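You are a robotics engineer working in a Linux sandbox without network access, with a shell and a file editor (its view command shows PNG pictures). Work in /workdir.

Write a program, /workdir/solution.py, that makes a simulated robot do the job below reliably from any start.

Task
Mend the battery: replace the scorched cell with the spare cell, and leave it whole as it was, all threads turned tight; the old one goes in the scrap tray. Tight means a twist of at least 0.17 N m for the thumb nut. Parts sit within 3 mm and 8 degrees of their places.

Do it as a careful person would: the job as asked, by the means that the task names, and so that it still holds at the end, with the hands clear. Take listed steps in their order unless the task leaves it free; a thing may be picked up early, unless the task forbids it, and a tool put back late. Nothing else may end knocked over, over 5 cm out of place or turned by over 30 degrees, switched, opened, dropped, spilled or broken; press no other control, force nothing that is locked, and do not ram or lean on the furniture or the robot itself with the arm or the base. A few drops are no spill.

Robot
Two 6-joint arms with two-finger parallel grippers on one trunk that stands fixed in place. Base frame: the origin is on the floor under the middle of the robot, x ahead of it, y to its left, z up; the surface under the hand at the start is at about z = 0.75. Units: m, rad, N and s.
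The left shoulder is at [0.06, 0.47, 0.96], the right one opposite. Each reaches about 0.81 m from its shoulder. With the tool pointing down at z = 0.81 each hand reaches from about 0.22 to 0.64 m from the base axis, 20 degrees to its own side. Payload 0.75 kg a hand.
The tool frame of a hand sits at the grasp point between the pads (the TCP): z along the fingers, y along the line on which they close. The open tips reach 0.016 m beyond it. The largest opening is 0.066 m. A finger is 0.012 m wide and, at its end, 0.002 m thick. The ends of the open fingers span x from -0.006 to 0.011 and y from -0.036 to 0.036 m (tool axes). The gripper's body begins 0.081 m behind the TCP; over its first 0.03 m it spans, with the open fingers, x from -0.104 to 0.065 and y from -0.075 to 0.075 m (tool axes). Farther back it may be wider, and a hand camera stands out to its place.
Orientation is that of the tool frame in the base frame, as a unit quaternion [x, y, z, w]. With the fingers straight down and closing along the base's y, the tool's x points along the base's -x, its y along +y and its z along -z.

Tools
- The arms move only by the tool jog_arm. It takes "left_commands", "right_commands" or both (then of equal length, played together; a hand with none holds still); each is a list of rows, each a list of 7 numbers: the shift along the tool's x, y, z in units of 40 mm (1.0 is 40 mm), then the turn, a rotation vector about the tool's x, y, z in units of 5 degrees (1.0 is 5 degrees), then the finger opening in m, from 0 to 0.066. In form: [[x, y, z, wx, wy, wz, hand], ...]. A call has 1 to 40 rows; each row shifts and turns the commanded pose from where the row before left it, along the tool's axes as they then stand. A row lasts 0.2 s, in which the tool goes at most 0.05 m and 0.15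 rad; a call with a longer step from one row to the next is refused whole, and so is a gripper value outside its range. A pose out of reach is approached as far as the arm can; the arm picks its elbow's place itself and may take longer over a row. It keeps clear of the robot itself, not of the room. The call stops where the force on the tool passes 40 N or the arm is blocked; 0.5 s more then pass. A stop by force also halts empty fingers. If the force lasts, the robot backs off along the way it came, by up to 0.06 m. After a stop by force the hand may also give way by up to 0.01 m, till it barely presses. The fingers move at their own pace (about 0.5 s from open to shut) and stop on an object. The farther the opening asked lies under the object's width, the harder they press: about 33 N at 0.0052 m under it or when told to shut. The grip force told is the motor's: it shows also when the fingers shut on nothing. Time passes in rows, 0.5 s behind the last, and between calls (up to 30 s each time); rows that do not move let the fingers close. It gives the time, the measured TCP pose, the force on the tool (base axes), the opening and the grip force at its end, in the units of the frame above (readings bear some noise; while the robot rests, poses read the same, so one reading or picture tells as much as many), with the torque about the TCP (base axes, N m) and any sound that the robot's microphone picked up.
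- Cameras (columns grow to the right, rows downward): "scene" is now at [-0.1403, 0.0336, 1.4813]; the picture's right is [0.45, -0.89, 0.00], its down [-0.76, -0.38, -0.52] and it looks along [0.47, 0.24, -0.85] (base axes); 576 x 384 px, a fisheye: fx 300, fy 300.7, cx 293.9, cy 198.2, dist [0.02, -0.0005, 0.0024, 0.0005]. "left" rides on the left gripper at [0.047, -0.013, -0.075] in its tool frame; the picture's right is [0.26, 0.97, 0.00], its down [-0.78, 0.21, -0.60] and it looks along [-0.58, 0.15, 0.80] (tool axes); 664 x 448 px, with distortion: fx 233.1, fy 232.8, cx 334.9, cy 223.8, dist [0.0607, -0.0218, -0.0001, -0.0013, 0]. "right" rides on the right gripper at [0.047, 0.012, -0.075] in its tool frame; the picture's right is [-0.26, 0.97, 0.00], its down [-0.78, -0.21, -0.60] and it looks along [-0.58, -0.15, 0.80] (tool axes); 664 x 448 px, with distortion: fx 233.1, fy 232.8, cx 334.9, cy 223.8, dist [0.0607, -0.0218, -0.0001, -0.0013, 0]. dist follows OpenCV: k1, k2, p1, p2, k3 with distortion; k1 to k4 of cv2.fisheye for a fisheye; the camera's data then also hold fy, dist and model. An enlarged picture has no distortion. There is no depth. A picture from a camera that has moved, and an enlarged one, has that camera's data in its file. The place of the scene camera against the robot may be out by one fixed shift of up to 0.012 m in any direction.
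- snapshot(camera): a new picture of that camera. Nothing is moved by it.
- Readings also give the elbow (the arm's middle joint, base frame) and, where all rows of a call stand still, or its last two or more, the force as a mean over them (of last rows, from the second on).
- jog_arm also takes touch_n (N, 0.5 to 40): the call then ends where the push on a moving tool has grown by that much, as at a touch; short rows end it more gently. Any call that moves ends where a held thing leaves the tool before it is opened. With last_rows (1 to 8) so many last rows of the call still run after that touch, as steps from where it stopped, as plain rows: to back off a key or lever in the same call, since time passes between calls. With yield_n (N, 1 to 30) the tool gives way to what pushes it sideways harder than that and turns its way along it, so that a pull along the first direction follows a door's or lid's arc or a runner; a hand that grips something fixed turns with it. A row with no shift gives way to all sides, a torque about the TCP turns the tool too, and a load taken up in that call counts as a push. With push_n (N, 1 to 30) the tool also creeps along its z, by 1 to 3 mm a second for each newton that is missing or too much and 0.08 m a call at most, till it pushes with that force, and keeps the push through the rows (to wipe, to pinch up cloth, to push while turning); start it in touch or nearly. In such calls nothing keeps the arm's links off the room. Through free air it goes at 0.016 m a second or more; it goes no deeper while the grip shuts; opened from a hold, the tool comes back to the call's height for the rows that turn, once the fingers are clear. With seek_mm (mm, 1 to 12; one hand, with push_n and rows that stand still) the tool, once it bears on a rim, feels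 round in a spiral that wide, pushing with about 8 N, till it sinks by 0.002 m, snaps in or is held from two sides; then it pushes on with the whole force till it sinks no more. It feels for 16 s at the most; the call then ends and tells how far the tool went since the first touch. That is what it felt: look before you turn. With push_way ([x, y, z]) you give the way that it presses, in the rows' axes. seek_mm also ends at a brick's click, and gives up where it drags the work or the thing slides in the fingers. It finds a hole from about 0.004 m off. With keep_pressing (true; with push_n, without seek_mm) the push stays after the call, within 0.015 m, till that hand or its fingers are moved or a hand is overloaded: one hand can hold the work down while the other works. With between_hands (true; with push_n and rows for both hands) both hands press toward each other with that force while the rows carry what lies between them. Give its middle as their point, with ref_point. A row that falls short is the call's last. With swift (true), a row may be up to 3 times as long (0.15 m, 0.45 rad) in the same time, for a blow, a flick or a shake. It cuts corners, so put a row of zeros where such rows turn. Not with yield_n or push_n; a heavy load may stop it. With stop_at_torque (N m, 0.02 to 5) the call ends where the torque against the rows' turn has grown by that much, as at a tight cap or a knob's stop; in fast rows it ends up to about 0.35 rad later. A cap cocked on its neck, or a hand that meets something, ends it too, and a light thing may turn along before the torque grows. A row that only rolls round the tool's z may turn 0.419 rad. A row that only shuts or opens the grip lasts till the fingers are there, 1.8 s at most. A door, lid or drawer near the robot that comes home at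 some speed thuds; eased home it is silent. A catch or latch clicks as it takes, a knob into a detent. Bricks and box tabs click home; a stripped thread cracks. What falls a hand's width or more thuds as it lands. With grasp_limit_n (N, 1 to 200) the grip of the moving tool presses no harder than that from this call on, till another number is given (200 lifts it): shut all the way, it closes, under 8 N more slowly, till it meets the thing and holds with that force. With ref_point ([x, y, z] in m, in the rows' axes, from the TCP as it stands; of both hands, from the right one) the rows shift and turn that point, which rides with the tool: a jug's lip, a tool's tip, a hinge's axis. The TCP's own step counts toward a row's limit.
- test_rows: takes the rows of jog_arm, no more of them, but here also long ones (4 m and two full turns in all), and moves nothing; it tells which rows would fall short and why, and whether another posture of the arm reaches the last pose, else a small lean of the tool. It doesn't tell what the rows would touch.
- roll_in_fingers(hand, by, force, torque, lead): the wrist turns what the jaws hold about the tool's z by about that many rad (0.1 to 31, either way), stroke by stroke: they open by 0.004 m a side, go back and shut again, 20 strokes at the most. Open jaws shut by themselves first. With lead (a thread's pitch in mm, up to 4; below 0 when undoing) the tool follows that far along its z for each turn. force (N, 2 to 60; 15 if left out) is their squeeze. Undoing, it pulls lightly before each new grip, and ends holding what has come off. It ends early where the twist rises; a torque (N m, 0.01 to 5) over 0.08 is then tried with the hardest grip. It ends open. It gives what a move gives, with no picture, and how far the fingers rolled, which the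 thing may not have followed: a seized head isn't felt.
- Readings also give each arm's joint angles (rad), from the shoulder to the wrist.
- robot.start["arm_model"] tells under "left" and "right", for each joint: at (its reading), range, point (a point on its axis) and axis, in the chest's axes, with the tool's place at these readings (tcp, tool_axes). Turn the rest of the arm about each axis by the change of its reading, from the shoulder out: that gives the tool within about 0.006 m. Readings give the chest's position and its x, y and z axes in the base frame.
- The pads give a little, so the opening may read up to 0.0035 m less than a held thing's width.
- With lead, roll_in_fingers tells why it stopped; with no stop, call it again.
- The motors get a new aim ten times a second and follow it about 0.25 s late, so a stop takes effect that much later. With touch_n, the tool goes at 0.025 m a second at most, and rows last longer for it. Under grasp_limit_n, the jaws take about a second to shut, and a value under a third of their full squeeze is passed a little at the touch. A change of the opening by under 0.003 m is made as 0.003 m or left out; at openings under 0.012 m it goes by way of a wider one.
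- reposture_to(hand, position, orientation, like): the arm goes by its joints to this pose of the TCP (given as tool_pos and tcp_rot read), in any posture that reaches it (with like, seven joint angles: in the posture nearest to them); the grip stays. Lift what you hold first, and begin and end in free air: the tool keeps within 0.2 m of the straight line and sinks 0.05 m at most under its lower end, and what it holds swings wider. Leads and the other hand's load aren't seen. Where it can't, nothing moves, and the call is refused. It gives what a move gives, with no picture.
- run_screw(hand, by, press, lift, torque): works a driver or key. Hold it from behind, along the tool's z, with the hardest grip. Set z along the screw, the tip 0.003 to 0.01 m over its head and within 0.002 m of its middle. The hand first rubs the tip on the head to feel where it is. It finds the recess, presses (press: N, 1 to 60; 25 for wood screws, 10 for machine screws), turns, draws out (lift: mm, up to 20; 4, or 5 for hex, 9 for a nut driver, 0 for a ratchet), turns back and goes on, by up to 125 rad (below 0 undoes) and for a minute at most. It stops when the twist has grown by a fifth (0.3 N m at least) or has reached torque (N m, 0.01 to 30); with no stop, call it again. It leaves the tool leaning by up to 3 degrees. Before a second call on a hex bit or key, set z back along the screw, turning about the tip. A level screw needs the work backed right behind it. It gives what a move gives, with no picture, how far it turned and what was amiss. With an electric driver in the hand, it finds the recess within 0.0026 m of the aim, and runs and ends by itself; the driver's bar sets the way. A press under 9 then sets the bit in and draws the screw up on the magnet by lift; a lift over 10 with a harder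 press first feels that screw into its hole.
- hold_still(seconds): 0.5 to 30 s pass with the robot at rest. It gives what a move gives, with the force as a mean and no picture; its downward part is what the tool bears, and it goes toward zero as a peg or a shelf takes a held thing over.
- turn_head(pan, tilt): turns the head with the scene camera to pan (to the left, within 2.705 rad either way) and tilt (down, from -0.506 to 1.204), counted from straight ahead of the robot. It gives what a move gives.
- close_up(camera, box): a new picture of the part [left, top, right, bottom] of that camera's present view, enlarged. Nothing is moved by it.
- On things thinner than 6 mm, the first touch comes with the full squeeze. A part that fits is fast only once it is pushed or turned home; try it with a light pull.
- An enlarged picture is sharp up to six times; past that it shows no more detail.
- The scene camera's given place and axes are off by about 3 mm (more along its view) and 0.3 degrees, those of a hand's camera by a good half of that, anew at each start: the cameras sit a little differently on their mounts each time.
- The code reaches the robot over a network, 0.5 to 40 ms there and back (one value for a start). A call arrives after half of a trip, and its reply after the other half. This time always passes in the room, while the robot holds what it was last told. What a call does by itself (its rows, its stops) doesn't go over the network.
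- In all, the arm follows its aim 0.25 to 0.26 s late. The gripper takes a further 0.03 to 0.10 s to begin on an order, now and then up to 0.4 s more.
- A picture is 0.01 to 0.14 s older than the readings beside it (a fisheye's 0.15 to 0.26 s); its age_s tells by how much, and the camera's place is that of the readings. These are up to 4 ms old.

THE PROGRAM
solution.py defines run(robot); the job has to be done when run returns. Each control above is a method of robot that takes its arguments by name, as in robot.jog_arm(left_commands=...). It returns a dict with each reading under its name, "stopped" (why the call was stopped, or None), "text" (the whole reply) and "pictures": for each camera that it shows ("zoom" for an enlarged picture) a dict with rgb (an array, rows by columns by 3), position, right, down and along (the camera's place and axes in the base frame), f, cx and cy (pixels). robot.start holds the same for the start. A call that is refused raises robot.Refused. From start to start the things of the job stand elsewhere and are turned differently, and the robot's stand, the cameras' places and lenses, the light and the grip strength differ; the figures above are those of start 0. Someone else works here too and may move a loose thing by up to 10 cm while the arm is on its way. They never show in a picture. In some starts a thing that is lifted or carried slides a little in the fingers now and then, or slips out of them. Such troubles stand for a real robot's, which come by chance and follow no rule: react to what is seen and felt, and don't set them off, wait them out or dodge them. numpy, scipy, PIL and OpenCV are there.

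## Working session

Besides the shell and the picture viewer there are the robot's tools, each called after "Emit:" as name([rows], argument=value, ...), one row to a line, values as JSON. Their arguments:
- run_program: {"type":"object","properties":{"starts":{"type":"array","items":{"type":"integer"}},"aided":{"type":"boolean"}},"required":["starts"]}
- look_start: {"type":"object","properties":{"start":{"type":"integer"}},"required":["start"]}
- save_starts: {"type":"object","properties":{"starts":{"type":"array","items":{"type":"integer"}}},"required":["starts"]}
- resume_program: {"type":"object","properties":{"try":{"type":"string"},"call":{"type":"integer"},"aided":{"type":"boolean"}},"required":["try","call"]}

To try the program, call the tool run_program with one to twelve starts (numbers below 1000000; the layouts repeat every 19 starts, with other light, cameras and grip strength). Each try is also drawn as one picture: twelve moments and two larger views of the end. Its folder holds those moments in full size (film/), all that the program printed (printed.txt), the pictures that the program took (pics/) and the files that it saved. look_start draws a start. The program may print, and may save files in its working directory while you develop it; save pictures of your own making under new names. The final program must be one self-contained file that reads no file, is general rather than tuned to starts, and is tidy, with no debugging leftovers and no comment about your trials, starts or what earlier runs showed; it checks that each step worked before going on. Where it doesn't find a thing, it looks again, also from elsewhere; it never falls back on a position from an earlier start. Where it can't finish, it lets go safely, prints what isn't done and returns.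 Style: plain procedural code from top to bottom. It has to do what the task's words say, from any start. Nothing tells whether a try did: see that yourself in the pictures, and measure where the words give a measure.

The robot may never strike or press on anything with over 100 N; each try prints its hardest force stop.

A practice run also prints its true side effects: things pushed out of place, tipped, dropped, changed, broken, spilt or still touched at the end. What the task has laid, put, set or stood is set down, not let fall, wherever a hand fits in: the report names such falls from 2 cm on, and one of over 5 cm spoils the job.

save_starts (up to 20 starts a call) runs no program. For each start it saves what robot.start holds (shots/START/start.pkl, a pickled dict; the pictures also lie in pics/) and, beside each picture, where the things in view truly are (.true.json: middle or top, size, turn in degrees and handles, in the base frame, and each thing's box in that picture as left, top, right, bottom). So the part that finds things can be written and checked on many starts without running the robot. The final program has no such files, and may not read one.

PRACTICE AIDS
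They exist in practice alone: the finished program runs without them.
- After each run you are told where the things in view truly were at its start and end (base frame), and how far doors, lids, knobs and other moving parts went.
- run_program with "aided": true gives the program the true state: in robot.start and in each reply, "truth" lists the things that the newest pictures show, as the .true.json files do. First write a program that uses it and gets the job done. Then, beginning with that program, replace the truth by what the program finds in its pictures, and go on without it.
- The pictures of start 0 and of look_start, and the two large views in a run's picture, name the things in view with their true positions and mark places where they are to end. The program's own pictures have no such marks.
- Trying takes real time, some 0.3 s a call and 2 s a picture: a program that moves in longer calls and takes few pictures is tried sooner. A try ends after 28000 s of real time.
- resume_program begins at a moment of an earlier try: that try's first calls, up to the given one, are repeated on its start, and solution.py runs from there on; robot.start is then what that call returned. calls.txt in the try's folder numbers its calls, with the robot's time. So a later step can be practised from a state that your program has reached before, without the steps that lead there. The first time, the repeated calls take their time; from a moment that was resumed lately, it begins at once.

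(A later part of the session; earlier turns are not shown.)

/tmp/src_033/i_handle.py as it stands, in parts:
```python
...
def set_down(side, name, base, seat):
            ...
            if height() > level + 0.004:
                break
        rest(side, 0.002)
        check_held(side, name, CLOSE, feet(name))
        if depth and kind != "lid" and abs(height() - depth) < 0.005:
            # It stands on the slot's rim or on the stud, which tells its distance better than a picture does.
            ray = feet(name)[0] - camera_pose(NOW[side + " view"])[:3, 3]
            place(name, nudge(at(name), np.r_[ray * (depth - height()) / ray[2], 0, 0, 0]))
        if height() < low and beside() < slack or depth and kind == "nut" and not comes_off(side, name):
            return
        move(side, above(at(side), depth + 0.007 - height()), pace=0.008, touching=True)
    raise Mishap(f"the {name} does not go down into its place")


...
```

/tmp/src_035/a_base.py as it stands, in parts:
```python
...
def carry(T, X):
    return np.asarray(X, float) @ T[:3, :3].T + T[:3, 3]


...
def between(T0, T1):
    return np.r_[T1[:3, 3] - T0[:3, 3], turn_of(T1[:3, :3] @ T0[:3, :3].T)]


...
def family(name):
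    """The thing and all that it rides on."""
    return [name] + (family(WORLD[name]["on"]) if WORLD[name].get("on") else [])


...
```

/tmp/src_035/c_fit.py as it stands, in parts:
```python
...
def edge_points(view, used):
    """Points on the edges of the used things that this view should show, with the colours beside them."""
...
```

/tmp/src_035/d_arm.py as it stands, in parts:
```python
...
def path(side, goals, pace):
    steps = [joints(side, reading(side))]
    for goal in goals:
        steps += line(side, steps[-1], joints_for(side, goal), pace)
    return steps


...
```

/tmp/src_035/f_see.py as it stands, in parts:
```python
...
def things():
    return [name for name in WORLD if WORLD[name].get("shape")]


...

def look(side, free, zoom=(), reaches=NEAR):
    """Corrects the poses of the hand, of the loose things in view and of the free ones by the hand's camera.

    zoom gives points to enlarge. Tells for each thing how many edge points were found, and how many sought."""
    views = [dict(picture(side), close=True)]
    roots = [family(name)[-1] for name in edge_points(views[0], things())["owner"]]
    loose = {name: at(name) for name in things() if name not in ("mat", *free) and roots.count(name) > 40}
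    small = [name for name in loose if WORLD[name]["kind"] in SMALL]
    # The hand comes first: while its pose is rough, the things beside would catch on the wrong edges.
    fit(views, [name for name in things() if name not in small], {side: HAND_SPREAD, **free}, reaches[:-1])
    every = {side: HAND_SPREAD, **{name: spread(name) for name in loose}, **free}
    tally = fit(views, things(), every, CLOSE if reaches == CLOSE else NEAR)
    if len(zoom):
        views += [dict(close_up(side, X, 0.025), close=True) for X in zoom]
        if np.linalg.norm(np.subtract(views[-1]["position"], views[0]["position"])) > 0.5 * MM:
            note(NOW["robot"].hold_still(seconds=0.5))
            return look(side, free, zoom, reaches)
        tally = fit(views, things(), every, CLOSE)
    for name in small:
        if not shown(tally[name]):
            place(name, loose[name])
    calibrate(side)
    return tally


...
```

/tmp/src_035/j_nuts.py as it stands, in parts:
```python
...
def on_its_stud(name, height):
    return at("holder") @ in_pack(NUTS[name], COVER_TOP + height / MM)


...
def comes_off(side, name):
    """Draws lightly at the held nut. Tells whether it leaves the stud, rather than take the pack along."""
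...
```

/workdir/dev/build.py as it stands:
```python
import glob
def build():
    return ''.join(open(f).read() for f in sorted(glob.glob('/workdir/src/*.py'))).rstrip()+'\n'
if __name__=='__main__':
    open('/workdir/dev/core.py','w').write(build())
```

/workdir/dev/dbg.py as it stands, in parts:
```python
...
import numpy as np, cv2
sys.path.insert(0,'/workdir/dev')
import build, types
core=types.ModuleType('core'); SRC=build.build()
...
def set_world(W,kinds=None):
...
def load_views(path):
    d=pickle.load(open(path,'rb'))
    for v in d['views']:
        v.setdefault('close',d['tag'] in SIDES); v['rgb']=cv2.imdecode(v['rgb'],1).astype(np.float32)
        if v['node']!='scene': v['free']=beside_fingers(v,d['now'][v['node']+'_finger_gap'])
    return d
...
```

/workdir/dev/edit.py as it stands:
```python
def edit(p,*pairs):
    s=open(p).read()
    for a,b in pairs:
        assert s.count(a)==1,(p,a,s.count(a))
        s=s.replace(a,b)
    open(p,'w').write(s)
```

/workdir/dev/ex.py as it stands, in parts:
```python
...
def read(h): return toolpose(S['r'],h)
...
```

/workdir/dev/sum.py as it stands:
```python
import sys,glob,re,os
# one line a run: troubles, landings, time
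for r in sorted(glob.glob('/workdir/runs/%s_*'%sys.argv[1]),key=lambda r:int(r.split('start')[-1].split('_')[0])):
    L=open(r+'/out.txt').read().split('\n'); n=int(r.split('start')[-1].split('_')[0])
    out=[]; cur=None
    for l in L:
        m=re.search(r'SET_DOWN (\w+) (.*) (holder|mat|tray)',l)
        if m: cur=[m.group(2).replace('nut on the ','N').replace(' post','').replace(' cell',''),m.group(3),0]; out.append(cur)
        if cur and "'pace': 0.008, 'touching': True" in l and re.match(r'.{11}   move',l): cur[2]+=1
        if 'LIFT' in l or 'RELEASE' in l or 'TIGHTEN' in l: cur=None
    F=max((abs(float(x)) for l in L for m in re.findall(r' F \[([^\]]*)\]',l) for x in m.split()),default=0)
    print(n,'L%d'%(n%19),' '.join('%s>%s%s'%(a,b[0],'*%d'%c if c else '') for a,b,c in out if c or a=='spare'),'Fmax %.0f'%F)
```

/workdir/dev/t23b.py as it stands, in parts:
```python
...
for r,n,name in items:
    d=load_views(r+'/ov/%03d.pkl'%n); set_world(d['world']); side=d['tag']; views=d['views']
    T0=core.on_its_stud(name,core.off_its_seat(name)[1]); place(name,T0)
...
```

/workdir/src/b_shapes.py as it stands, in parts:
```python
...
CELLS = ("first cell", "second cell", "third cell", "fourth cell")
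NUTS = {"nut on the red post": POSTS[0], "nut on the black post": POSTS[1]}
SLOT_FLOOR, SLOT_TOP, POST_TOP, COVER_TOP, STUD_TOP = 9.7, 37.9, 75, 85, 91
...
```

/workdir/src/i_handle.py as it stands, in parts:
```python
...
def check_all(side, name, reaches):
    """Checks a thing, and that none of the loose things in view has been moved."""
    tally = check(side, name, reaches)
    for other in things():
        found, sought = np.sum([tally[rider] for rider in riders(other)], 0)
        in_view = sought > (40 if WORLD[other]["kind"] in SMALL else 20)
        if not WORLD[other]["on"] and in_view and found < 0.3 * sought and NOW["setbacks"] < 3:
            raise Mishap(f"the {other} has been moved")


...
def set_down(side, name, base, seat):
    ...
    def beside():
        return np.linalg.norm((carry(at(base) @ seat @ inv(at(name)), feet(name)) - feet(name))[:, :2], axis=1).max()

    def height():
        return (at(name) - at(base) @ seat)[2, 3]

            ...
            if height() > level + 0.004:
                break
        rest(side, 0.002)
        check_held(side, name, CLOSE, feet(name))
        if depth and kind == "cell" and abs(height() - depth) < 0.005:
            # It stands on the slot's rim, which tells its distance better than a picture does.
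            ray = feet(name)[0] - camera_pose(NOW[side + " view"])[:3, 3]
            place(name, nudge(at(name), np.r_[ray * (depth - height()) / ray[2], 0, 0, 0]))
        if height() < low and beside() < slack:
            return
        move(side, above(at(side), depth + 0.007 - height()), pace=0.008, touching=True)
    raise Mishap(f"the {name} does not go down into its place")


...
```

View /workdir/pics/m.png

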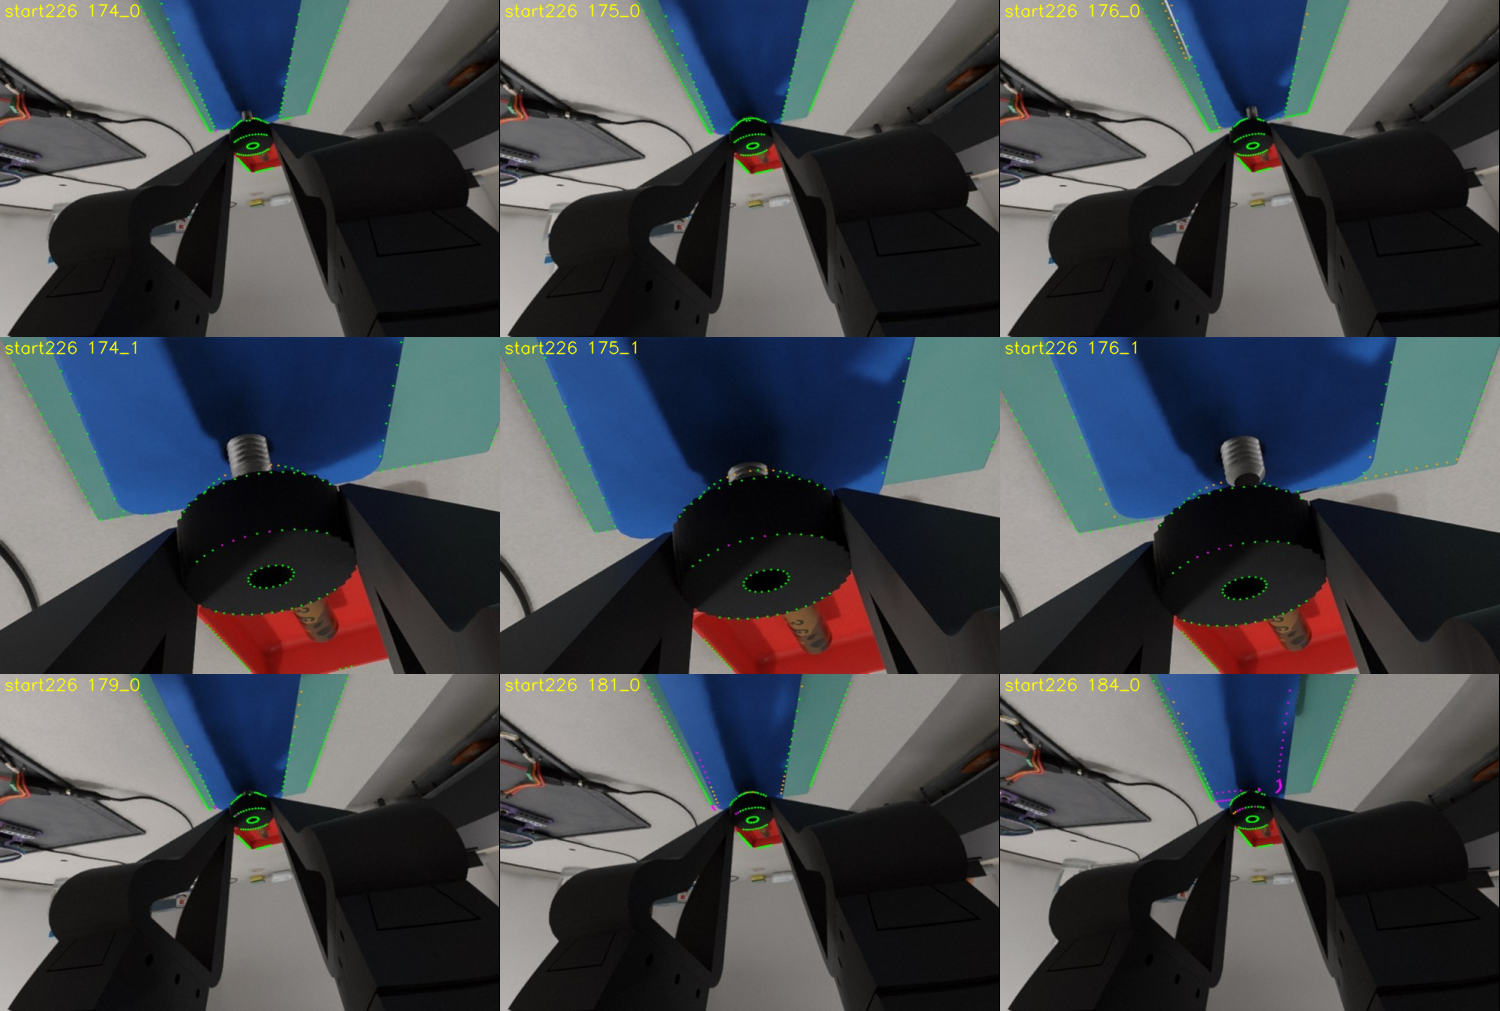

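```bash
cd /workdir && export OMP_NUM_THREADS=1 && cat > dev/t28.py <<'E'
import sys,re,glob; sys.path.insert(0,'/workdir/dev')
from dbg import *
r='/workdir/runs/'+sys.argv[1]; name='nut on the red post'
for n in map(int,sys.argv[2:]):
    d=load_views(r+'/ov/%03d.pkl'%n); side=d['tag']; views=d['views']; out=[]
    for free in ({},{'holder':ON_A_SURFACE}):
        set_world(d['before'])
        cnt=[family(m)[-1] for m in edge_points(views[0],things())['owner']].count('holder')
        f={side:HAND_SPREAD,name:core.STILL_IN_HAND}
        core.fit(views[:1],things(),f,CLOSE[:-1]); core.fit(views[:1],things(),{**f,**free},CLOSE); t=core.fit(views,things(),{**f,**free},CLOSE)
        out.append('%s hand %s cover %s'%(carry(inv(core.on_its_stud(name,THREAD)),at(name)[:3,3])/MM,between(d['before'][side]['T'],at(side))[:3]/MM,t['cover']))
    print(n,cnt,*out,sep=' | ')
E
python dev/t28.py 036_start226 174 175 176 177 178 179 180 181 182 183 184 185 186 187 188 189
```

```text
174 | 33 | [-0.4 -0.6  4.3] hand [ 0.1 -0.4  0.2] cover (53, 53) | [-0.2  0.   4. ] hand [ 0.6 -0.9 -0.1] cover (52, 52)
175 | 33 | [-0.2 -2.2  0.4] hand [-0.5 -1.5 -0.1] cover (48, 50) | [0.1 0.5 0.1] hand [ 1.2 -0.1 -0.4] cover (52, 52)
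176 | 33 | [2.7 3.3 3.3] hand [ 3.8  3.2 -0.9] cover (42, 51) | [3.  2.2 4.1] hand [ 0.9  1.3 -0.1] cover (53, 54)
177 | 27 | [-0.   1.7  4.7] hand [0.4 1.8 0.7] cover (42, 50) | [ 0.  -0.1  4.9] hand [-1.9 -0.7  0.9] cover (53, 53)
178 | 28 | [ 0.4 -0.8  4.9] hand [-0.4 -0.5 -0.1] cover (41, 47) | [ 0.5 -2.7  5. ] hand [-1.7 -3.2 -0.1] cover (54, 54)
179 | 32 | [-0.1  4.6 -0.4] hand [ 2.9  3.5 -0.5] cover (37, 44) | [ 0.2  0.6 -0. ] hand [ 0.1  0.3 -0.1] cover (50, 50)
180 | 32 | [-0.6  2.3  3. ] hand [ 1.4  1.1 -0. ] cover (23, 44) | [  1.  -11.6   0.6] hand [  7.3 -13.7  -2.5] cover (47, 49)
181 | 34 | [  0.7 -12.    5. ] hand [  0.2 -12.4  -0.3] cover (11, 45) | [ 1.5 -8.1  6.5] hand [-6.8 -7.8  1.2] cover (22, 50)
182 | 32 | [-0.4  3.7  2. ] hand [-1.6  7.2  0.5] cover (33, 52) | [ 0.6 -1.   0.9] hand [ 1.3  2.4 -0.6] cover (50, 50)
183 | 31 | [-0.6  8.2  1.1] hand [ 0.9  3.7 -0.1] cover (34, 50) | [ 0.2 -1.6  0.7] hand [ 0.6 -5.9 -0.5] cover (49, 51)
184 | 32 | [-3.7  4.6  9.1] hand [-0.4 -0.2  1.1] cover (17, 54) | [-4.  -2.6  9.2] hand [-6.6 -5.9  1.2] cover (26, 54)
185 | 34 | [ 0.7 -5.7  4.8] hand [ 0.5 -6.6 -0.9] cover (19, 48) | [ 0.7 -5.8  5.6] hand [-4.6 -5.5 -0.3] cover (18, 46)
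186 | 33 | [-5.6  2.8  8.1] hand [-7.8  3.9  0.4] cover (54, 54) | [-5.7  3.   8.1] hand [-7.6  2.5  0.4] cover (55, 56)
187 | 33 | [0.4 0.3 9.1] hand [-0.3 -0.5  0.5] cover (51, 51) | [0.6 0.7 8.9] hand [ 1.8 -1.9  0.3] cover (51, 51)
188 | 33 | [-0.8 -0.4  5.2] hand [-0.3 -0.  -0.3] cover (51, 51) | [-0.6  0.3  4.9] hand [ 2.3 -1.9 -0.6] cover (51, 51)
189 | 31 | [1.2 1.9 4.3] hand [ 0.1 -0.4  0. ] cover (49, 49) | [1.5 2.9 3.9] hand [ 3.1 -2.6 -0.4] cover (48, 48)
```

```bash
cd /workdir && export OMP_NUM_THREADS=1 && python - <<'E'
exec(open('dev/edit.py').read())
edit('src/f_see.py',('''def look(side, free''','''def in_view(name, points):
    """Whether so many edge points are enough to tell where a thing is."""
    return points > (40 if WORLD[name]["kind"] in SMALL else 18)


def look(side, free'''),
('''if name not in ("mat", *free) and roots.count(name) > 40}''','''if name not in ("mat", *free) and in_view(name, roots.count(name))}'''))
edit('src/i_handle.py',('''        in_view = sought > (40 if WORLD[other]["kind"] in SMALL else 20)
        if not WORLD[other]["on"] and in_view and found''','''        if not WORLD[other]["on"] and in_view(other, sought) and found'''),
('''        if height() < low and beside() < slack:
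            return
''','''        if height() < low and beside() < slack or depth and kind == "nut" and not comes_off(side, name):
            return
'''))
E
/tmp/dry1.sh 028_start74 2>&1 | tail -1; rm -rf /tmp/src_037; cp -r src /tmp/src_037
```

```text
028_start74: scorched-right scorched-left spare-right time 884.5000000000517 calls 379 cpu 16.901906565 
```

Emit:
run_program(starts=[230,231,232,233,234,235,236,237,238,245,246,264])

```text
start 230: the program ran to its end; ended at 1191 s after 816 calls; force stops 0; side effects: none; picture: runs/037_start230/film.png
truly, at the start (base frame, m): lithium cell middle [0.45, -0.003, 0.798], turned -90.0 degrees; lithium cell middle [0.45, -0.041, 0.798], turned -90.0 degrees; spare cell middle [0.452, 0.113, 0.788], turned 121.0 degrees; lithium cell middle [0.45, -0.117, 0.798], turned -90.0 degrees; contact board middle [0.45, -0.06, 0.842], turned -90.0 degrees; pack cover middle [0.45, -0.06, 0.837], turned -90.0 degrees; thumb nut middle [0.45, 0.028, 0.848], turned -90.0 degrees; thumb nut middle [0.45, -0.148, 0.848], turned -90.0 degrees; scorched cell middle [0.45, -0.079, 0.798], turned -90.0 degrees; scrap top [0.375, 0.27, 0.754], turned -96.0 degrees; battery pack holder middle [0.45, -0.06, 0.801], turned -90.0 degrees; repair board middle [0.43, -0.03, 0.76], turned -90.0 degrees; scrap tray middle [0.375, 0.27, 0.764], turned -96.0 degrees; battery pack leaflet middle [0.429, -0.467, 0.883], turned -96.0 degrees; table tennis ball middle [0.687, -0.13, 0.816], turned -90.0 degrees; small plastic cup middle [0.687, -0.13, 0.774], turned -90.0 degrees
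truly, at the end (base frame, m): lithium cell middle [0.449, 0.002, 0.798], turned -86.0 degrees; lithium cell middle [0.452, -0.036, 0.798], turned -86.0 degrees; contact board middle [0.453, -0.055, 0.842], turned -86.0 degrees; pack cover middle [0.453, -0.055, 0.837], turned -86.0 degrees; thumb nut middle [0.447, 0.033, 0.848], turned -40.0 degrees; thumb nut middle [0.459, -0.143, 0.848], turned 10.0 degrees; scorched cell middle [0.385, 0.27, 0.763], turned -6.0 degrees; scrap top [0.375, 0.27, 0.754], turned -96.0 degrees; battery pack leaflet middle [0.429, -0.467, 0.883], turned -96.0 degrees; scrap tray middle [0.375, 0.27, 0.764], turned -96.0 degrees
Trouble: the nut on the black post has swung in the fingers.

start 231: the program ran to its end; ended at 673 s after 552 calls; force stops 0; side effects: none; picture: runs/037_start231/film.png
truly, at the start (base frame, m): lithium cell middle [0.4, -0.041, 0.798], turned -90.0 degrees; spare cell middle [0.329, -0.061, 0.788], turned -70.0 degrees; lithium cell middle [0.4, -0.117, 0.798], turned -90.0 degrees; contact board middle [0.4, -0.06, 0.842], turned -90.0 degrees; pack cover middle [0.4, -0.06, 0.837], turned -90.0 degrees; thumb nut middle [0.4, 0.028, 0.848], turned -90.0 degrees; thumb nut middle [0.4, -0.148, 0.848], turned -90.0 degrees; scorched cell middle [0.4, -0.079, 0.798], turned -90.0 degrees; scrap top [0.384, 0.299, 0.754], turned -81.0 degrees; battery pack holder middle [0.4, -0.06, 0.801], turned -90.0 degrees; repair board middle [0.38, -0.03, 0.76], turned -90.0 degrees; scrap tray middle [0.384, 0.299, 0.764], turned -81.0 degrees; table tennis ball middle [0.637, -0.13, 0.816], turned -90.0 degrees; battery pack leaflet middle [0.389, -0.523, 0.883], turned -89.0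 degrees; small plastic cup middle [0.637, -0.13, 0.774], turned -90.0 degrees; barrel power plug middle [0.57, 0.097, 0.761], turned -124.0 degrees
truly, at the end (base frame, m): contact board middle [0.403, -0.056, 0.842], turned -90.0 degrees; pack cover middle [0.403, -0.056, 0.837], turned -90.0 degrees; thumb nut middle [0.402, 0.032, 0.848], turned -14.0 degrees; thumb nut middle [0.402, -0.144, 0.848], turned 26.0 degrees; scorched cell middle [0.373, 0.295, 0.763], turned 9.0 degrees; scrap top [0.384, 0.299, 0.754], turned -81.0 degrees; battery pack leaflet middle [0.389, -0.523, 0.883], turned -89.0 degrees; scrap tray middle [0.384, 0.299, 0.764], turned -81.0 degrees; battery pack holder middle [0.402, -0.056, 0.801], turned -90.0 degrees
truly, parts that move: bench power switch turns from -10 (shut) to 10 (open) degrees: 10 at the start, 10 to 10 on the way, 10 at the end

start 232: the program ran to its end; ended at 649 s after 507 calls; force stops 0; side effects: none; picture: runs/037_start232/film.png
truly, at the start (base frame, m): spare cell middle [0.307, 0.08, 0.788], turned -179.0 degrees; contact board middle [0.35, -0.06, 0.842], turned -90.0 degrees; pack cover middle [0.35, -0.06, 0.837], turned -90.0 degrees; thumb nut middle [0.35, 0.028, 0.848], turned -90.0 degrees; thumb nut middle [0.35, -0.148, 0.848], turned -90.0 degrees; scrap top [0.276, 0.273, 0.754], turned -103.0 degrees; battery pack holder middle [0.35, -0.06, 0.801], turned -90.0 degrees; repair board middle [0.33, -0.03, 0.76], turned -90.0 degrees; scrap tray middle [0.276, 0.273, 0.764], turned -103.0 degrees; table tennis ball middle [0.587, -0.13, 0.816], turned -90.0 degrees; barrel power plug middle [0.52, 0.097, 0.761], turned -124.0 degrees; small plastic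 cup middle [0.587, -0.13, 0.774], turned -90.0 degrees; barrel power jack middle [0.546, 0.079, 0.76], turned -124.0 degrees; motor power cord middle [0.513, 0.292, 0.758]; taped wire joint middle [0.541, 0.046, 0.755], turned -104.0 degrees; red spare wire middle [0.58, 0.084, 0.759]
truly, at the end (base frame, m): contact board middle [0.348, -0.06, 0.842], turned -89.0 degrees; pack cover middle [0.348, -0.06, 0.837], turned -89.0 degrees; thumb nut middle [0.346, 0.028, 0.848], turned 12.0 degrees; thumb nut middle [0.349, -0.148, 0.848], turned -84.0 degrees; scorched cell middle [0.278, 0.269, 0.763], turned 167.0 degrees; scrap top [0.276, 0.273, 0.754], turned -103.0 degrees; battery pack leaflet middle [0.327, -0.506, 0.883], turned -94.0 degrees; scrap tray middle [0.276, 0.273, 0.764], turned -103.0 degrees; motor power cord middle [0.513, 0.292, 0.758]; battery pack holder middle [0.348, -0.06, 0.801], turned -89.0 degrees
truly, parts that move: bench power switch turns from -10 (shut) to 10 (open) degrees: 10 at the start, 10 to 10 on the way, 10 at the end

start 233: the program ran to its end; ended at 1179 s after 759 calls; force stops 0; side effects: none; picture: runs/037_start233/film.png
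truly, at the start (base frame, m): lithium cell middle [0.45, -0.041, 0.798], turned -90.0 degrees; spare cell middle [0.462, 0.115, 0.788], turned -81.0 degrees; lithium cell middle [0.45, -0.117, 0.798], turned -90.0 degrees; contact board middle [0.45, -0.06, 0.842], turned -90.0 degrees; pack cover middle [0.45, -0.06, 0.837], turned -90.0 degrees; thumb nut middle [0.45, 0.028, 0.848], turned -90.0 degrees; thumb nut middle [0.45, -0.148, 0.848], turned -90.0 degrees; scorched cell middle [0.45, -0.079, 0.798], turned -90.0 degrees; scrap top [0.397, 0.284, 0.754], turned -99.0 degrees; battery pack holder middle [0.45, -0.06, 0.801], turned -90.0 degrees; repair board middle [0.43, -0.03, 0.76], turned -90.0 degrees; scrap tray middle [0.397, 0.284, 0.764], turned -99.0 degrees; barrel power plug middle [0.62, 0.097, 0.761], turned -124.0 degrees; table tennis ball middle [0.687, -0.13, 0.816], turned -90.0 degrees; small plastic cup middle [0.687, -0.13, 0.774], turned -90.0 degrees; battery pack leaflet middle [0.435, -0.468, 0.883], turned -87.0 degrees
truly, at the end (base frame, m): lithium cell middle [0.451, -0.002, 0.798], turned -88.0 degrees; lithium cell middle [0.452, -0.04, 0.798], turned -88.0 degrees; spare cell middle [0.454, -0.077, 0.798], turned -66.0 degrees; contact board middle [0.453, -0.059, 0.842], turned -88.0 degrees; pack cover middle [0.453, -0.059, 0.837], turned -88.0 degrees; thumb nut middle [0.45, 0.029, 0.848], turned -30.0 degrees; thumb nut middle [0.456, -0.147, 0.848], turned -1.0 degrees; scorched cell middle [0.399, 0.283, 0.763], turned 171.0 degrees; scrap top [0.397, 0.284, 0.754], turned -98.0 degrees; battery pack leaflet middle [0.435, -0.468, 0.883], turned -87.0 degrees; scrap tray middle [0.397, 0.284, 0.764],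 turned -98.0 degrees

start 234: the program ran to its end; ended at 664 s after 566 calls; force stops 0; side effects: none; picture: runs/037_start234/film.png
truly, at the start (base frame, m): spare cell middle [0.419, -0.296, 0.782], turned -159.0 degrees; contact board middle [0.35, -0.16, 0.842], turned -90.0 degrees; pack cover middle [0.35, -0.16, 0.837], turned -90.0 degrees; thumb nut middle [0.35, -0.072, 0.848], turned -90.0 degrees; thumb nut middle [0.35, -0.248, 0.848], turned -90.0 degrees; scrap top [0.331, 0.215, 0.754], turned -77.0 degrees; scrap tray middle [0.331, 0.215, 0.764], turned -77.0 degrees; barrel power plug middle [0.52, -0.003, 0.761], turned -124.0 degrees; battery pack holder middle [0.35, -0.16, 0.801], turned -90.0 degrees; repair board middle [0.33, -0.13, 0.76], turned -90.0 degrees; motor power cord middle [0.513, 0.192, 0.758]; barrel power jack middle [0.546, -0.021, 0.76], turned -124.0 degrees; red spare wire middle [0.58, -0.016, 0.759]; orange extension wire middle [0.584, -0.017, 0.76]; brown extension wire middle [0.585, -0.019, 0.76]; table tennis ball middle [0.587, -0.23, 0.816], turned -90.0 degrees
truly, at the end (base frame, m): contact board middle [0.352, -0.16, 0.842], turned -89.0 degrees; pack cover middle [0.352, -0.16, 0.837], turned -89.0 degrees; thumb nut middle [0.35, -0.072, 0.848], turned 53.0 degrees; thumb nut middle [0.353, -0.248, 0.848], turned -129.0 degrees; scorched cell middle [0.33, 0.215, 0.763], turned 13.0 degrees; scrap top [0.332, 0.215, 0.754], turned -77.0 degrees; scrap tray middle [0.332, 0.215, 0.764], turned -77.0 degrees; battery pack leaflet middle [0.312, -0.584, 0.883], turned -83.0 degrees; battery pack holder middle [0.352, -0.16, 0.801], turned -89.0 degrees; repair board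 middle [0.331, -0.129, 0.76], turned -90.0 degrees; table tennis ball middle [0.587, -0.23, 0.816], turned -90.0 degrees; motor power cord middle [0.513, 0.192, 0.758]; motor power adapter middle [0.597, 0.394, 0.799], turned -90.0 degrees
truly, parts that move: bench power switch turns from -10 (shut) to 10 (open) degrees: 10 at the start, 10 to 10 on the way, 10 at the end

start 235: the program ran to its end; ended at 724 s after 580 calls; force stops 0; side effects: none; picture: runs/037_start235/film.png
truly, at the start (base frame, m): spare cell middle [0.549, 0.19, 0.761], turned -93.0 degrees; lithium cell middle [0.45, -0.067, 0.798], turned -90.0 degrees; contact board middle [0.45, -0.01, 0.842], turned -90.0 degrees; pack cover middle [0.45, -0.01, 0.837], turned -90.0 degrees; thumb nut middle [0.45, 0.078, 0.848], turned -90.0 degrees; thumb nut middle [0.45, -0.098, 0.848], turned -90.0 degrees; scrap top [0.391, 0.352, 0.754], turned -121.0 degrees; battery pack holder middle [0.45, -0.01, 0.801], turned -90.0 degrees; repair board middle [0.43, 0.02, 0.76], turned -90.0 degrees; scrap tray middle [0.391, 0.352, 0.764], turned -121.0 degrees; motor power cord middle [0.613, 0.342, 0.758]; table tennis ball middle [0.687, -0.08, 0.816], turned -90.0 degrees; barrel power plug middle [0.62, 0.147, 0.761], turned -124.0 degrees; battery pack leaflet middle [0.409, -0.465, 0.883], turned -86.0 degrees; small plastic cup middle [0.687, -0.08, 0.774], turned -90.0 degrees; barrel power jack middle [0.646, 0.129, 0.76], turned -124.0 degrees
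truly, at the end (base frame, m): contact board middle [0.454, -0.007, 0.842], turned -88.0 degrees; pack cover middle [0.454, -0.007, 0.837], turned -88.0 degrees; thumb nut middle [0.45, 0.08, 0.848], turned -9.0 degrees; thumb nut middle [0.457, -0.096, 0.848], turned -83.0 degrees; scorched cell middle [0.394, 0.348, 0.763], turned -31.0 degrees; scrap top [0.391, 0.352, 0.754], turned -121.0 degrees; battery pack leaflet middle [0.409, -0.465, 0.883], turned -86.0 degrees; scrap tray middle [0.391, 0.352, 0.764], turned -121.0 degrees
truly, parts that move: bench power switch turns from -10 (shut) to 10 (open) degrees: 10 at the start, 10 to 10 on the way, 10 at the end

start 236: the program ran to its end; ended at 668 s after 538 calls; force stops 0; side effects: none; picture: runs/037_start236/film.png
truly, at the start (base frame, m): lithium cell middle [0.4, 0.047, 0.798], turned -90.0 degrees; lithium cell middle [0.4, 0.009, 0.798], turned -90.0 degrees; spare cell middle [0.317, 0.079, 0.788], turned 47.0 degrees; contact board middle [0.4, -0.01, 0.842], turned -90.0 degrees; pack cover middle [0.4, -0.01, 0.837], turned -90.0 degrees; thumb nut middle [0.4, 0.078, 0.848], turned -90.0 degrees; thumb nut middle [0.4, -0.098, 0.848], turned -90.0 degrees; scorched cell middle [0.4, -0.029, 0.798], turned -90.0 degrees; scrap top [0.331, 0.344, 0.754], turned -78.0 degrees; battery pack holder middle [0.4, -0.01, 0.801], turned -90.0 degrees; repair board middle [0.38, 0.02, 0.76], turned -90.0 degrees; scrap tray middle [0.331, 0.344, 0.764], turned -78.0 degrees; barrel power plug middle [0.57, 0.147, 0.761], turned -124.0 degrees; motor power cord middle [0.563, 0.342, 0.758]; table tennis ball middle [0.637, -0.08, 0.816], turned -90.0 degrees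; barrel power jack middle [0.596, 0.129, 0.76], turned -124.0 degrees
truly, at the end (base frame, m): contact board middle [0.403, -0.008, 0.842], turned -88.0 degrees; pack cover middle [0.403, -0.008, 0.837], turned -88.0 degrees; thumb nut middle [0.399, 0.08, 0.848], turned 16.0 degrees; thumb nut middle [0.406, -0.096, 0.848], turned 23.0 degrees; scorched cell middle [0.331, 0.342, 0.763], turned -168.0 degrees; scrap top [0.331, 0.344, 0.754], turned -78.0 degrees; battery pack leaflet middle [0.395, -0.467, 0.883], turned -91.0 degrees; scrap tray middle [0.331, 0.344, 0.764], turned -78.0 degrees

start 237: the program ran to its end; ended at 760 s after 584 calls; force stops 0; side effects: none; picture: runs/037_start237/film.png
truly, at the start (base frame, m): lithium cell middle [0.4, -0.003, 0.798], turned -90.0 degrees; lithium cell middle [0.4, -0.041, 0.798], turned -90.0 degrees; spare cell middle [0.265, 0.065, 0.759], turned 91.0 degrees; lithium cell middle [0.4, -0.117, 0.798], turned -90.0 degrees; contact board middle [0.4, -0.06, 0.842], turned -90.0 degrees; pack cover middle [0.4, -0.06, 0.837], turned -90.0 degrees; thumb nut middle [0.4, 0.028, 0.848], turned -90.0 degrees; thumb nut middle [0.4, -0.148, 0.848], turned -90.0 degrees; scorched cell middle [0.4, -0.079, 0.798], turned -90.0 degrees; scrap top [0.366, 0.267, 0.754], turned -91.0 degrees; battery pack holder middle [0.4, -0.06, 0.801], turned -90.0 degrees; repair board middle [0.38, -0.03, 0.76], turned -90.0 degrees; scrap tray middle [0.366, 0.267, 0.764], turned -91.0 degrees; table tennis ball middle [0.637, -0.13, 0.816], turned -90.0 degrees; small plastic cup middle [0.637, -0.13, 0.774], turned -90.0 degrees; yellow link wire middle [0.631, -0.044, 0.755]
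truly, at the end (base frame, m): contact board middle [0.401, -0.059, 0.842], turned -90.0 degrees; pack cover middle [0.4, -0.059, 0.837], turned -90.0 degrees; thumb nut middle [0.4, 0.029, 0.848], turned 13.0 degrees; thumb nut middle [0.401, -0.147, 0.848], turned 29.0 degrees; scorched cell middle [0.367, 0.265, 0.763], turned 179.0 degrees; scrap top [0.367, 0.267, 0.754], turned -91.0 degrees; battery pack leaflet middle [0.376, -0.497, 0.883], turned -94.0 degrees; scrap tray middle [0.367, 0.267, 0.764], turned -91.0 degrees; battery pack holder middle [0.401, -0.059, 0.801], turned -90.0 degrees

start 238: the program ran to its end; ended at 1216 s after 830 calls; force stops 0; side effects: none; picture: runs/037_start238/film.png
truly, at the start (base frame, m): lithium cell middle [0.45, -0.053, 0.798], turned -90.0 degrees; lithium cell middle [0.45, -0.091, 0.798], turned -90.0 degrees; spare cell middle [0.464, 0.154, 0.759], turned 180.0 degrees; lithium cell middle [0.45, -0.167, 0.798], turned -90.0 degrees; contact board middle [0.45, -0.11, 0.842], turned -90.0 degrees; pack cover middle [0.45, -0.11, 0.837], turned -90.0 degrees; thumb nut middle [0.45, -0.022, 0.848], turned -90.0 degrees; thumb nut middle [0.45, -0.198, 0.848], turned -90.0 degrees; scorched cell middle [0.45, -0.129, 0.798], turned -90.0 degrees; scrap top [0.403, 0.262, 0.754], turned -96.0 degrees; scrap tray middle [0.403, 0.262, 0.764], turned -96.0 degrees; repair board middle [0.43, -0.08, 0.76], turned -90.0 degrees; battery pack holder middle [0.45, -0.11, 0.801], turned -90.0 degrees; barrel power plug middle [0.62, 0.047, 0.761], turned -124.0 degrees; motor power cord middle [0.613, 0.242, 0.758]; barrel power jack middle [0.646, 0.029, 0.76], turned -124.0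 degrees
truly, at the end (base frame, m): spare cell middle [0.439, -0.122, 0.798], turned -83.0 degrees; lithium cell middle [0.438, -0.16, 0.798], turned -90.0 degrees; contact board middle [0.439, -0.103, 0.842], turned -90.0 degrees; pack cover middle [0.438, -0.103, 0.837], turned -90.0 degrees; thumb nut middle [0.438, -0.015, 0.848], turned -87.0 degrees; thumb nut middle [0.438, -0.191, 0.848], turned -180.0 degrees; scorched cell middle [0.407, 0.26, 0.763], turned 174.0 degrees; scrap top [0.403, 0.262, 0.754], turned -96.0 degrees; battery pack leaflet middle [0.442, -0.525, 0.883], turned -92.0 degrees; scrap tray middle [0.403, 0.262, 0.764], turned -96.0 degrees; battery pack holder middle [0.438, -0.103, 0.801], turned -90.0 degrees
Trouble: the right hand did not get hold of the nut on the red post.

start 245: the program ran to its end; ended at 1180 s after 839 calls; force stops 0; side effects: none; picture: runs/037_start245/film.png
truly, at the start (base frame, m): lithium cell middle [0.5, -0.053, 0.798], turned -90.0 degrees; lithium cell middle [0.5, -0.091, 0.798], turned -90.0 degrees; spare cell middle [0.39, 0.052, 0.782], turned -13.0 degrees; lithium cell middle [0.5, -0.167, 0.798], turned -90.0 degrees; contact board middle [0.5, -0.11, 0.842], turned -90.0 degrees; pack cover middle [0.5, -0.11, 0.837], turned -90.0 degrees; thumb nut middle [0.5, -0.022, 0.848], turned -90.0 degrees; thumb nut middle [0.5, -0.198, 0.848], turned -90.0 degrees; scorched cell middle [0.5, -0.129, 0.798], turned -90.0 degrees; scrap top [0.476, 0.214, 0.754], turned -79.0 degrees; scrap tray middle [0.476, 0.214, 0.764], turned -79.0 degrees; repair board middle [0.48, -0.08, 0.76], turned -90.0 degrees; battery pack holder middle [0.5, -0.11, 0.801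], turned -90.0 degrees; barrel power plug middle [0.67, 0.047, 0.761], turned -124.0 degrees; motor power cord middle [0.663, 0.242, 0.758]; barrel power jack middle [0.696, 0.029, 0.76], turned -124.0 degrees
truly, at the end (base frame, m): lithium cell middle [0.505, -0.047, 0.798], turned -90.0 degrees; lithium cell middle [0.505, -0.085, 0.798], turned -90.0 degrees; spare cell middle [0.505, -0.123, 0.798], turned 6.0 degrees; lithium cell middle [0.505, -0.161, 0.798], turned -90.0 degrees; contact board middle [0.505, -0.104, 0.842], turned -90.0 degrees; pack cover middle [0.505, -0.104, 0.837], turned -90.0 degrees; thumb nut middle [0.506, -0.016, 0.848], turned -92.0 degrees; thumb nut middle [0.504, -0.192, 0.848], turned 103.0 degrees; scorched cell middle [0.473, 0.212, 0.763], turned 11.0 degrees; scrap top [0.476, 0.214, 0.754], turned -79.0 degrees; scrap tray middle [0.476, 0.214, 0.764], turned -79.0 degrees; battery pack leaflet middle [0.484, -0.579, 0.883], turned -91.0 degrees
truly, parts that move: motor shaft turns from 0 (shut) to 360 (open) degrees: 0 at the start, 0 to 0 on the way, 0 at the end
Trouble: the nut on the red post is not where it was thought to be.
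Trouble: no hand has room to turn the nut on the red post.
Trouble: no hand has room to turn the nut on the red post.
Trouble: no hand has room to turn the nut on the red post.
Trouble: no hand has room to turn the nut on the red post.
Trouble: no hand has room to turn the nut on the red post.
Gave up, as it went wrong too often. Not done: put on and tighten the nut on the red post.

start 246: the program ran to its end; ended at 1072 s after 713 calls; force stops 0; side effects: none; picture: runs/037_start246/film.png
truly, at the start (base frame, m): lithium cell middle [0.45, -0.053, 0.798], turned -90.0 degrees; lithium cell middle [0.45, -0.091, 0.798], turned -90.0 degrees; spare cell middle [0.389, 0.035, 0.788], turned 174.0 degrees; lithium cell middle [0.45, -0.167, 0.798], turned -90.0 degrees; contact board middle [0.45, -0.11, 0.842], turned -90.0 degrees; pack cover middle [0.45, -0.11, 0.837], turned -90.0 degrees; thumb nut middle [0.45, -0.022, 0.848], turned -90.0 degrees; thumb nut middle [0.45, -0.198, 0.848], turned -90.0 degrees; scorched cell middle [0.45, -0.129, 0.798], turned -90.0 degrees; scrap top [0.453, 0.251, 0.754], turned -86.0 degrees; battery pack holder middle [0.45, -0.11, 0.801], turned -90.0 degrees; scrap tray middle [0.453, 0.251, 0.764], turned -86.0 degrees; repair board middle [0.43, -0.08, 0.76], turned -90.0 degrees; barrel power plug middle [0.62, 0.047, 0.761], turned -124.0 degrees; motor power cord middle [0.613, 0.242, 0.758]; table tennis ball middle [0.687, -0.18, 0.816], turned -90.0 degrees
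truly, at the end (base frame, m): lithium cell middle [0.452, -0.047, 0.798], turned -90.0 degrees; spare cell middle [0.452, -0.123, 0.798], turned -147.0 degrees; lithium cell middle [0.451, -0.16, 0.798], turned -90.0 degrees; contact board middle [0.452, -0.104, 0.842], turned -90.0 degrees; pack cover middle [0.452, -0.104, 0.837], turned -91.0 degrees; thumb nut middle [0.452, -0.016, 0.848], turned -83.0 degrees; thumb nut middle [0.451, -0.192, 0.848], turned -61.0 degrees; scorched cell middle [0.451, 0.249, 0.763], turned -176.0 degrees; scrap top [0.453, 0.251, 0.754], turned -86.0 degrees; battery pack leaflet middle [0.436, -0.552, 0.883], turned -84.0 degrees; scrap tray middle [0.453, 0.251, 0.764], turned -86.0 degrees; battery pack holder middle [0.451, -0.104, 0.801], turned -91.0 degrees

start 264: the program ran to its end; ended at 1219 s after 864 calls; force stops 0; side effects: none; picture: runs/037_start264/film.png
truly, at the start (base frame, m): lithium cell middle [0.5, -0.053, 0.798], turned -90.0 degrees; lithium cell middle [0.5, -0.091, 0.798], turned -90.0 degrees; spare cell middle [0.39, 0.052, 0.782], turned -13.0 degrees; lithium cell middle [0.5, -0.167, 0.798], turned -90.0 degrees; contact board middle [0.5, -0.11, 0.842], turned -90.0 degrees; pack cover middle [0.5, -0.11, 0.837], turned -90.0 degrees; thumb nut middle [0.5, -0.022, 0.848], turned -90.0 degrees; thumb nut middle [0.5, -0.198, 0.848], turned -90.0 degrees; scorched cell middle [0.5, -0.129, 0.798], turned -90.0 degrees; scrap top [0.476, 0.214, 0.754], turned -79.0 degrees; battery pack holder middle [0.5, -0.11, 0.801], turned -90.0 degrees; repair board middle [0.48, -0.08, 0.76], turned -90.0 degrees; scrap tray middle [0.476, 0.214, 0.764], turned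 -79.0 degrees
truly, at the end (base frame, m): lithium cell middle [0.498, -0.085, 0.798], turned -86.0 degrees; spare cell middle [0.5, -0.123, 0.799], turned 11.0 degrees; lithium cell middle [0.503, -0.161, 0.798], turned -87.0 degrees; contact board middle [0.5, -0.103, 0.842], turned -86.0 degrees; pack cover middle [0.5, -0.104, 0.837], turned -86.0 degrees; thumb nut middle [0.494, -0.016, 0.848], turned -87.0 degrees; thumb nut middle [0.505, -0.192, 0.848], turned -7.0 degrees; scorched cell middle [0.478, 0.214, 0.763], turned 12.0 degrees; scrap top [0.476, 0.214, 0.754], turned -79.0 degrees; battery pack leaflet middle [0.484, -0.579, 0.883], turned -91.0 degrees; scrap tray middle [0.476, 0.214, 0.764], turned -79.0 degrees
Trouble: the nut on the red post has swung in the fingers.
```

```bash
cd /workdir; cat > /tmp/sq.sh <<'E'
#!/bin/bash
# sq.sh RUN PATTERN BEFORE AFTER
grep -m1 -B$3 -A$4 -- "$2" /workdir/runs/$1/out.txt | sed 's/ F \[/F[/; s/{.pace.: /p/; s/.touching.: True}/T/; s/  */ /g; s/| z-axis az [-0-9]* //; s/TRIED.*//; s/{.stop_at_torque.*//; s/{.touching.*//' | cut -c1-${5:-170}
E
chmod +x /tmp/sq.sh; python dev/sum.py 037; /tmp/sq.sh 037_start245 Trouble 22 14
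```

```text
230 L2 spare>m spare>h Fmax 18
231 L3 spare>h board>h*2 Fmax 16
232 L4 spare>h*1 Fmax 16
233 L5 spare>m spare>h*1 Fmax 18
234 L6 spare>m spare>h board>h*1 Fmax 21
235 L7 spare>m spare>m spare>h Fmax 15
236 L8 spare>h Fmax 14
237 L9 spare>m spare>m spare>h*1 Fmax 18
238 L10 spare>m spare>m spare>h*2 Nblack>h*1 Fmax 19
245 L17 spare>h*1 Fmax 20
246 L18 spare>h*1 Fmax 20
264 L17 spare>h*1 Fmax 19
 816 1160.6 move right 1 miss [ 5. 1.5 1.4 0.7 -0.6 -0.4]F[ 8.4 9. -0.4] Tz -0.16 gap 23.2 {T
 816 1160.6 sweep -35 61 -> 56 miss [ 6.2 1.2 -0.1 0.7 -0.6 -0.4]F[ 8.4 9. -0.4] Tz -0.16 gap 23.2 h 0.2 pack (489.9 -112.3 756.0 pol 0.0, x az 2.5) 
 817 1161.7 move right 1 miss [ 5. 1.6 1.4 0.7 -0.7 -0.1]F[ 9.6 9.9 -0.6] Tz -0.19 gap 23.2 {T
 817 1161.7 sweep -35 56 -> 51 miss [ 6.2 1.3 -0.1 0.7 -0.7 -0.1]F[ 9.6 9.9 -0.6] Tz -0.19 gap 23.2 h 0.2 pack (489.9 -112.3 756.0 pol 0.0, x az 2.5) 
 818 1162.8 move right 1 miss [ 5. 1.5 1.4 0.7 -0.8 0. ]F[11.8 12.7 1.1] Tz -0.28 gap 23.2 {T
 818 1162.8 sweep -35 51 -> 46 miss [ 6.2 1.2 -0.1 0.7 -0.8 0. ]F[11.8 12.7 1.1] Tz -0.28 gap 23.2 h 0.2 pack (489.9 -112.3 756.0 pol 0.0, x az 2.5) 
 819 1164.0 move right 1 miss [ 5.4 0.8 2. 0.6 -1.1 0.2]F[11.1 9.3 -2.2] Tz -0.34 gap 23.4 {T
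 819 1164.0 sweep -35 46 -> 41 miss [ 6.6 0.5 0.5 0.6 -1.1 0.2]F[11.1 9.3 -2.2] Tz -0.34 gap 23.4 h 0.2 pack (489.9 -112.3 756.0 pol 0.0, x az 2.5) 
 820 1165.1 move right 1 miss [ 5.2 0.5 1.6 0.6 -0.9 -0.1]F[ -9.6 -10.6 1.7] Tz -0.26 gap 23.7 {T
 820 1165.1 sweep -35 41 -> 36 miss [ 6.4 0.3 0.1 0.6 -0.9 -0.1]F[ -9.6 -10.6 1.7] Tz -0.26 gap 23.7 h 0.2 pack (489.9 -112.3 756.0 pol 0.0, x az 2.5) 
 821 1166.2 move right 1 miss [ 5.3 0.6 1.8 0.7 -0.9 -0.1]F[-6.9 -8.2 1.4] Tz -0.22 gap 23.8 {T
 821 1166.2 sweep -35 36 -> 31 miss [ 6.5 0.4 0.3 0.7 -0.9 -0.1]F[-6.9 -8.2 1.4] Tz -0.22 gap 23.8 h 0.2 pack (489.9 -112.3 756.0 pol 0.0, x az 2.5) 
 822 1167.3 move right 1 miss [ 5.5 0.6 1.6 1. -0.6 -0.2]F[-6.7 -8.8 1.5] Tz -0.18 gap 23.8 {T
 822 1167.3 sweep -35 31 -> 26 miss [ 6.7 0.3 0.1 1. -0.6 -0.2]F[-6.7 -8.8 1.5] Tz -0.18 gap 23.8 h 0.2 pack (489.9 -112.3 756.0 pol 0.0, x az 2.5) 
 823 1168.4 move right 1 miss [ 6.4 1.1 1.6 0.9 -0.5 -0.5]F[-7. -8.8 3.8] Tz -0.14 gap 23.5 {T
 823 1168.4 sweep -35 26 -> 21 miss [ 7.6 0.9 0.1 0.9 -0.5 -0.5]F[-7. -8.8 3.8] Tz -0.14 gap 23.5 h 0.2 pack (489.9 -112.3 756.0 pol 0.0, x az 2.5) 
 824 1169.3 move right 1 miss [ 6. 0.9 1.9 0.8 -0.5 -0.3]F[ -8.2 -11.4 1.1] Tz -0.16 gap 23.2 {T
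 824 1169.3 sweep -35 21 -> 16 miss [ 7.1 0.7 0.4 0.8 -0.5 -0.3]F[ -8.2 -11.4 1.1] Tz -0.16 gap 23.2 h 0.2 pack (489.9 -112.3 756.0 pol 0.0, x az 2.5) 
 824 1169.3 RELEASE right nut on the red post
 825 1170.3 grip right 0.04F[ -8. -10.1 2.2] Tz 0.08 gap 40.3
 826 1171.8 move right 1 miss [ 4.3 -1.6 -1.9 1. -0.1 -1.1]F[-1.2 -1.4 -6.5] Tz -0.05 gap 40.3 p0.01}
 828 1171.8 look#176 right d [-0.7 -0.4 -0.4 -0.2 -0.4 -0.1] holder[ 2.9 1.2 0. 0. 0. -3. ] Nred[-0.5 -0.4 -5.3 0.1 -0.1 0. ] | mat 43/44 holder 12/52 first 4/4 second 4/
 828 1171.8 PRINT Trouble: the nut on the red post is not where it was thought to be.
 828 1171.8 RECOVER
 828 1171.8 travel right (256.6 -332.3 1090.0 yaw 35 lean -0 q [34 -8 93 2 96 1])
 829 1177.3 move right 5 miss [-0.3 1.6 -2.7 1.4 -0.4 -0.7]F[6.7 5.5 4. ] Tz 0.03 gap 40.3 
 831 1177.3 guess#177 mat True (477.0 -81.4 756.0 pol 0.0, x az -0.2) mat 260/280 
 831 1177.3 guess#178 holder True (499.1 -108.2 756.0 pol 0.0, x az -0.3) holder 535/612 first 11/13 second 11/14 fourth 12/13 board 5/33 cover 66/86 Nred 14/23 Nblack 61
 831 1177.3 guess#179 tray True (467.8 207.2 750.0 pol 0.0, x az 101.2) tray 47/47 
 831 1177.3 PRINT Trouble: no hand has room to turn the nut on the red post.
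 831 1177.3 RECOVER
 833 1177.3 guess#180 mat True (476.8 -81.5 756.0 pol 0.0, x az -0.3) mat 251/279 
 833 1177.3 guess#181 holder True (499.1 -108.2 756.0 pol 0.0, x az -0.3) holder 531/612 first 11/13 second 11/14 fourth 12/13 board 5/33 cover 67/86 Nred 14/23 Nblack 61
 833 1177.3 guess#182 tray True (467.8 207.2 750.0 pol 0.0, x az 101.2) tray 47/47 
 833 1177.3 PRINT Trouble: no hand has room to turn the nut on the red post.
 833 1177.3 RECOVER
 835 1177.3 guess#183 mat True (477.0 -81.4 756.0 pol 0.0, x az -0.2) mat 260/279 
```

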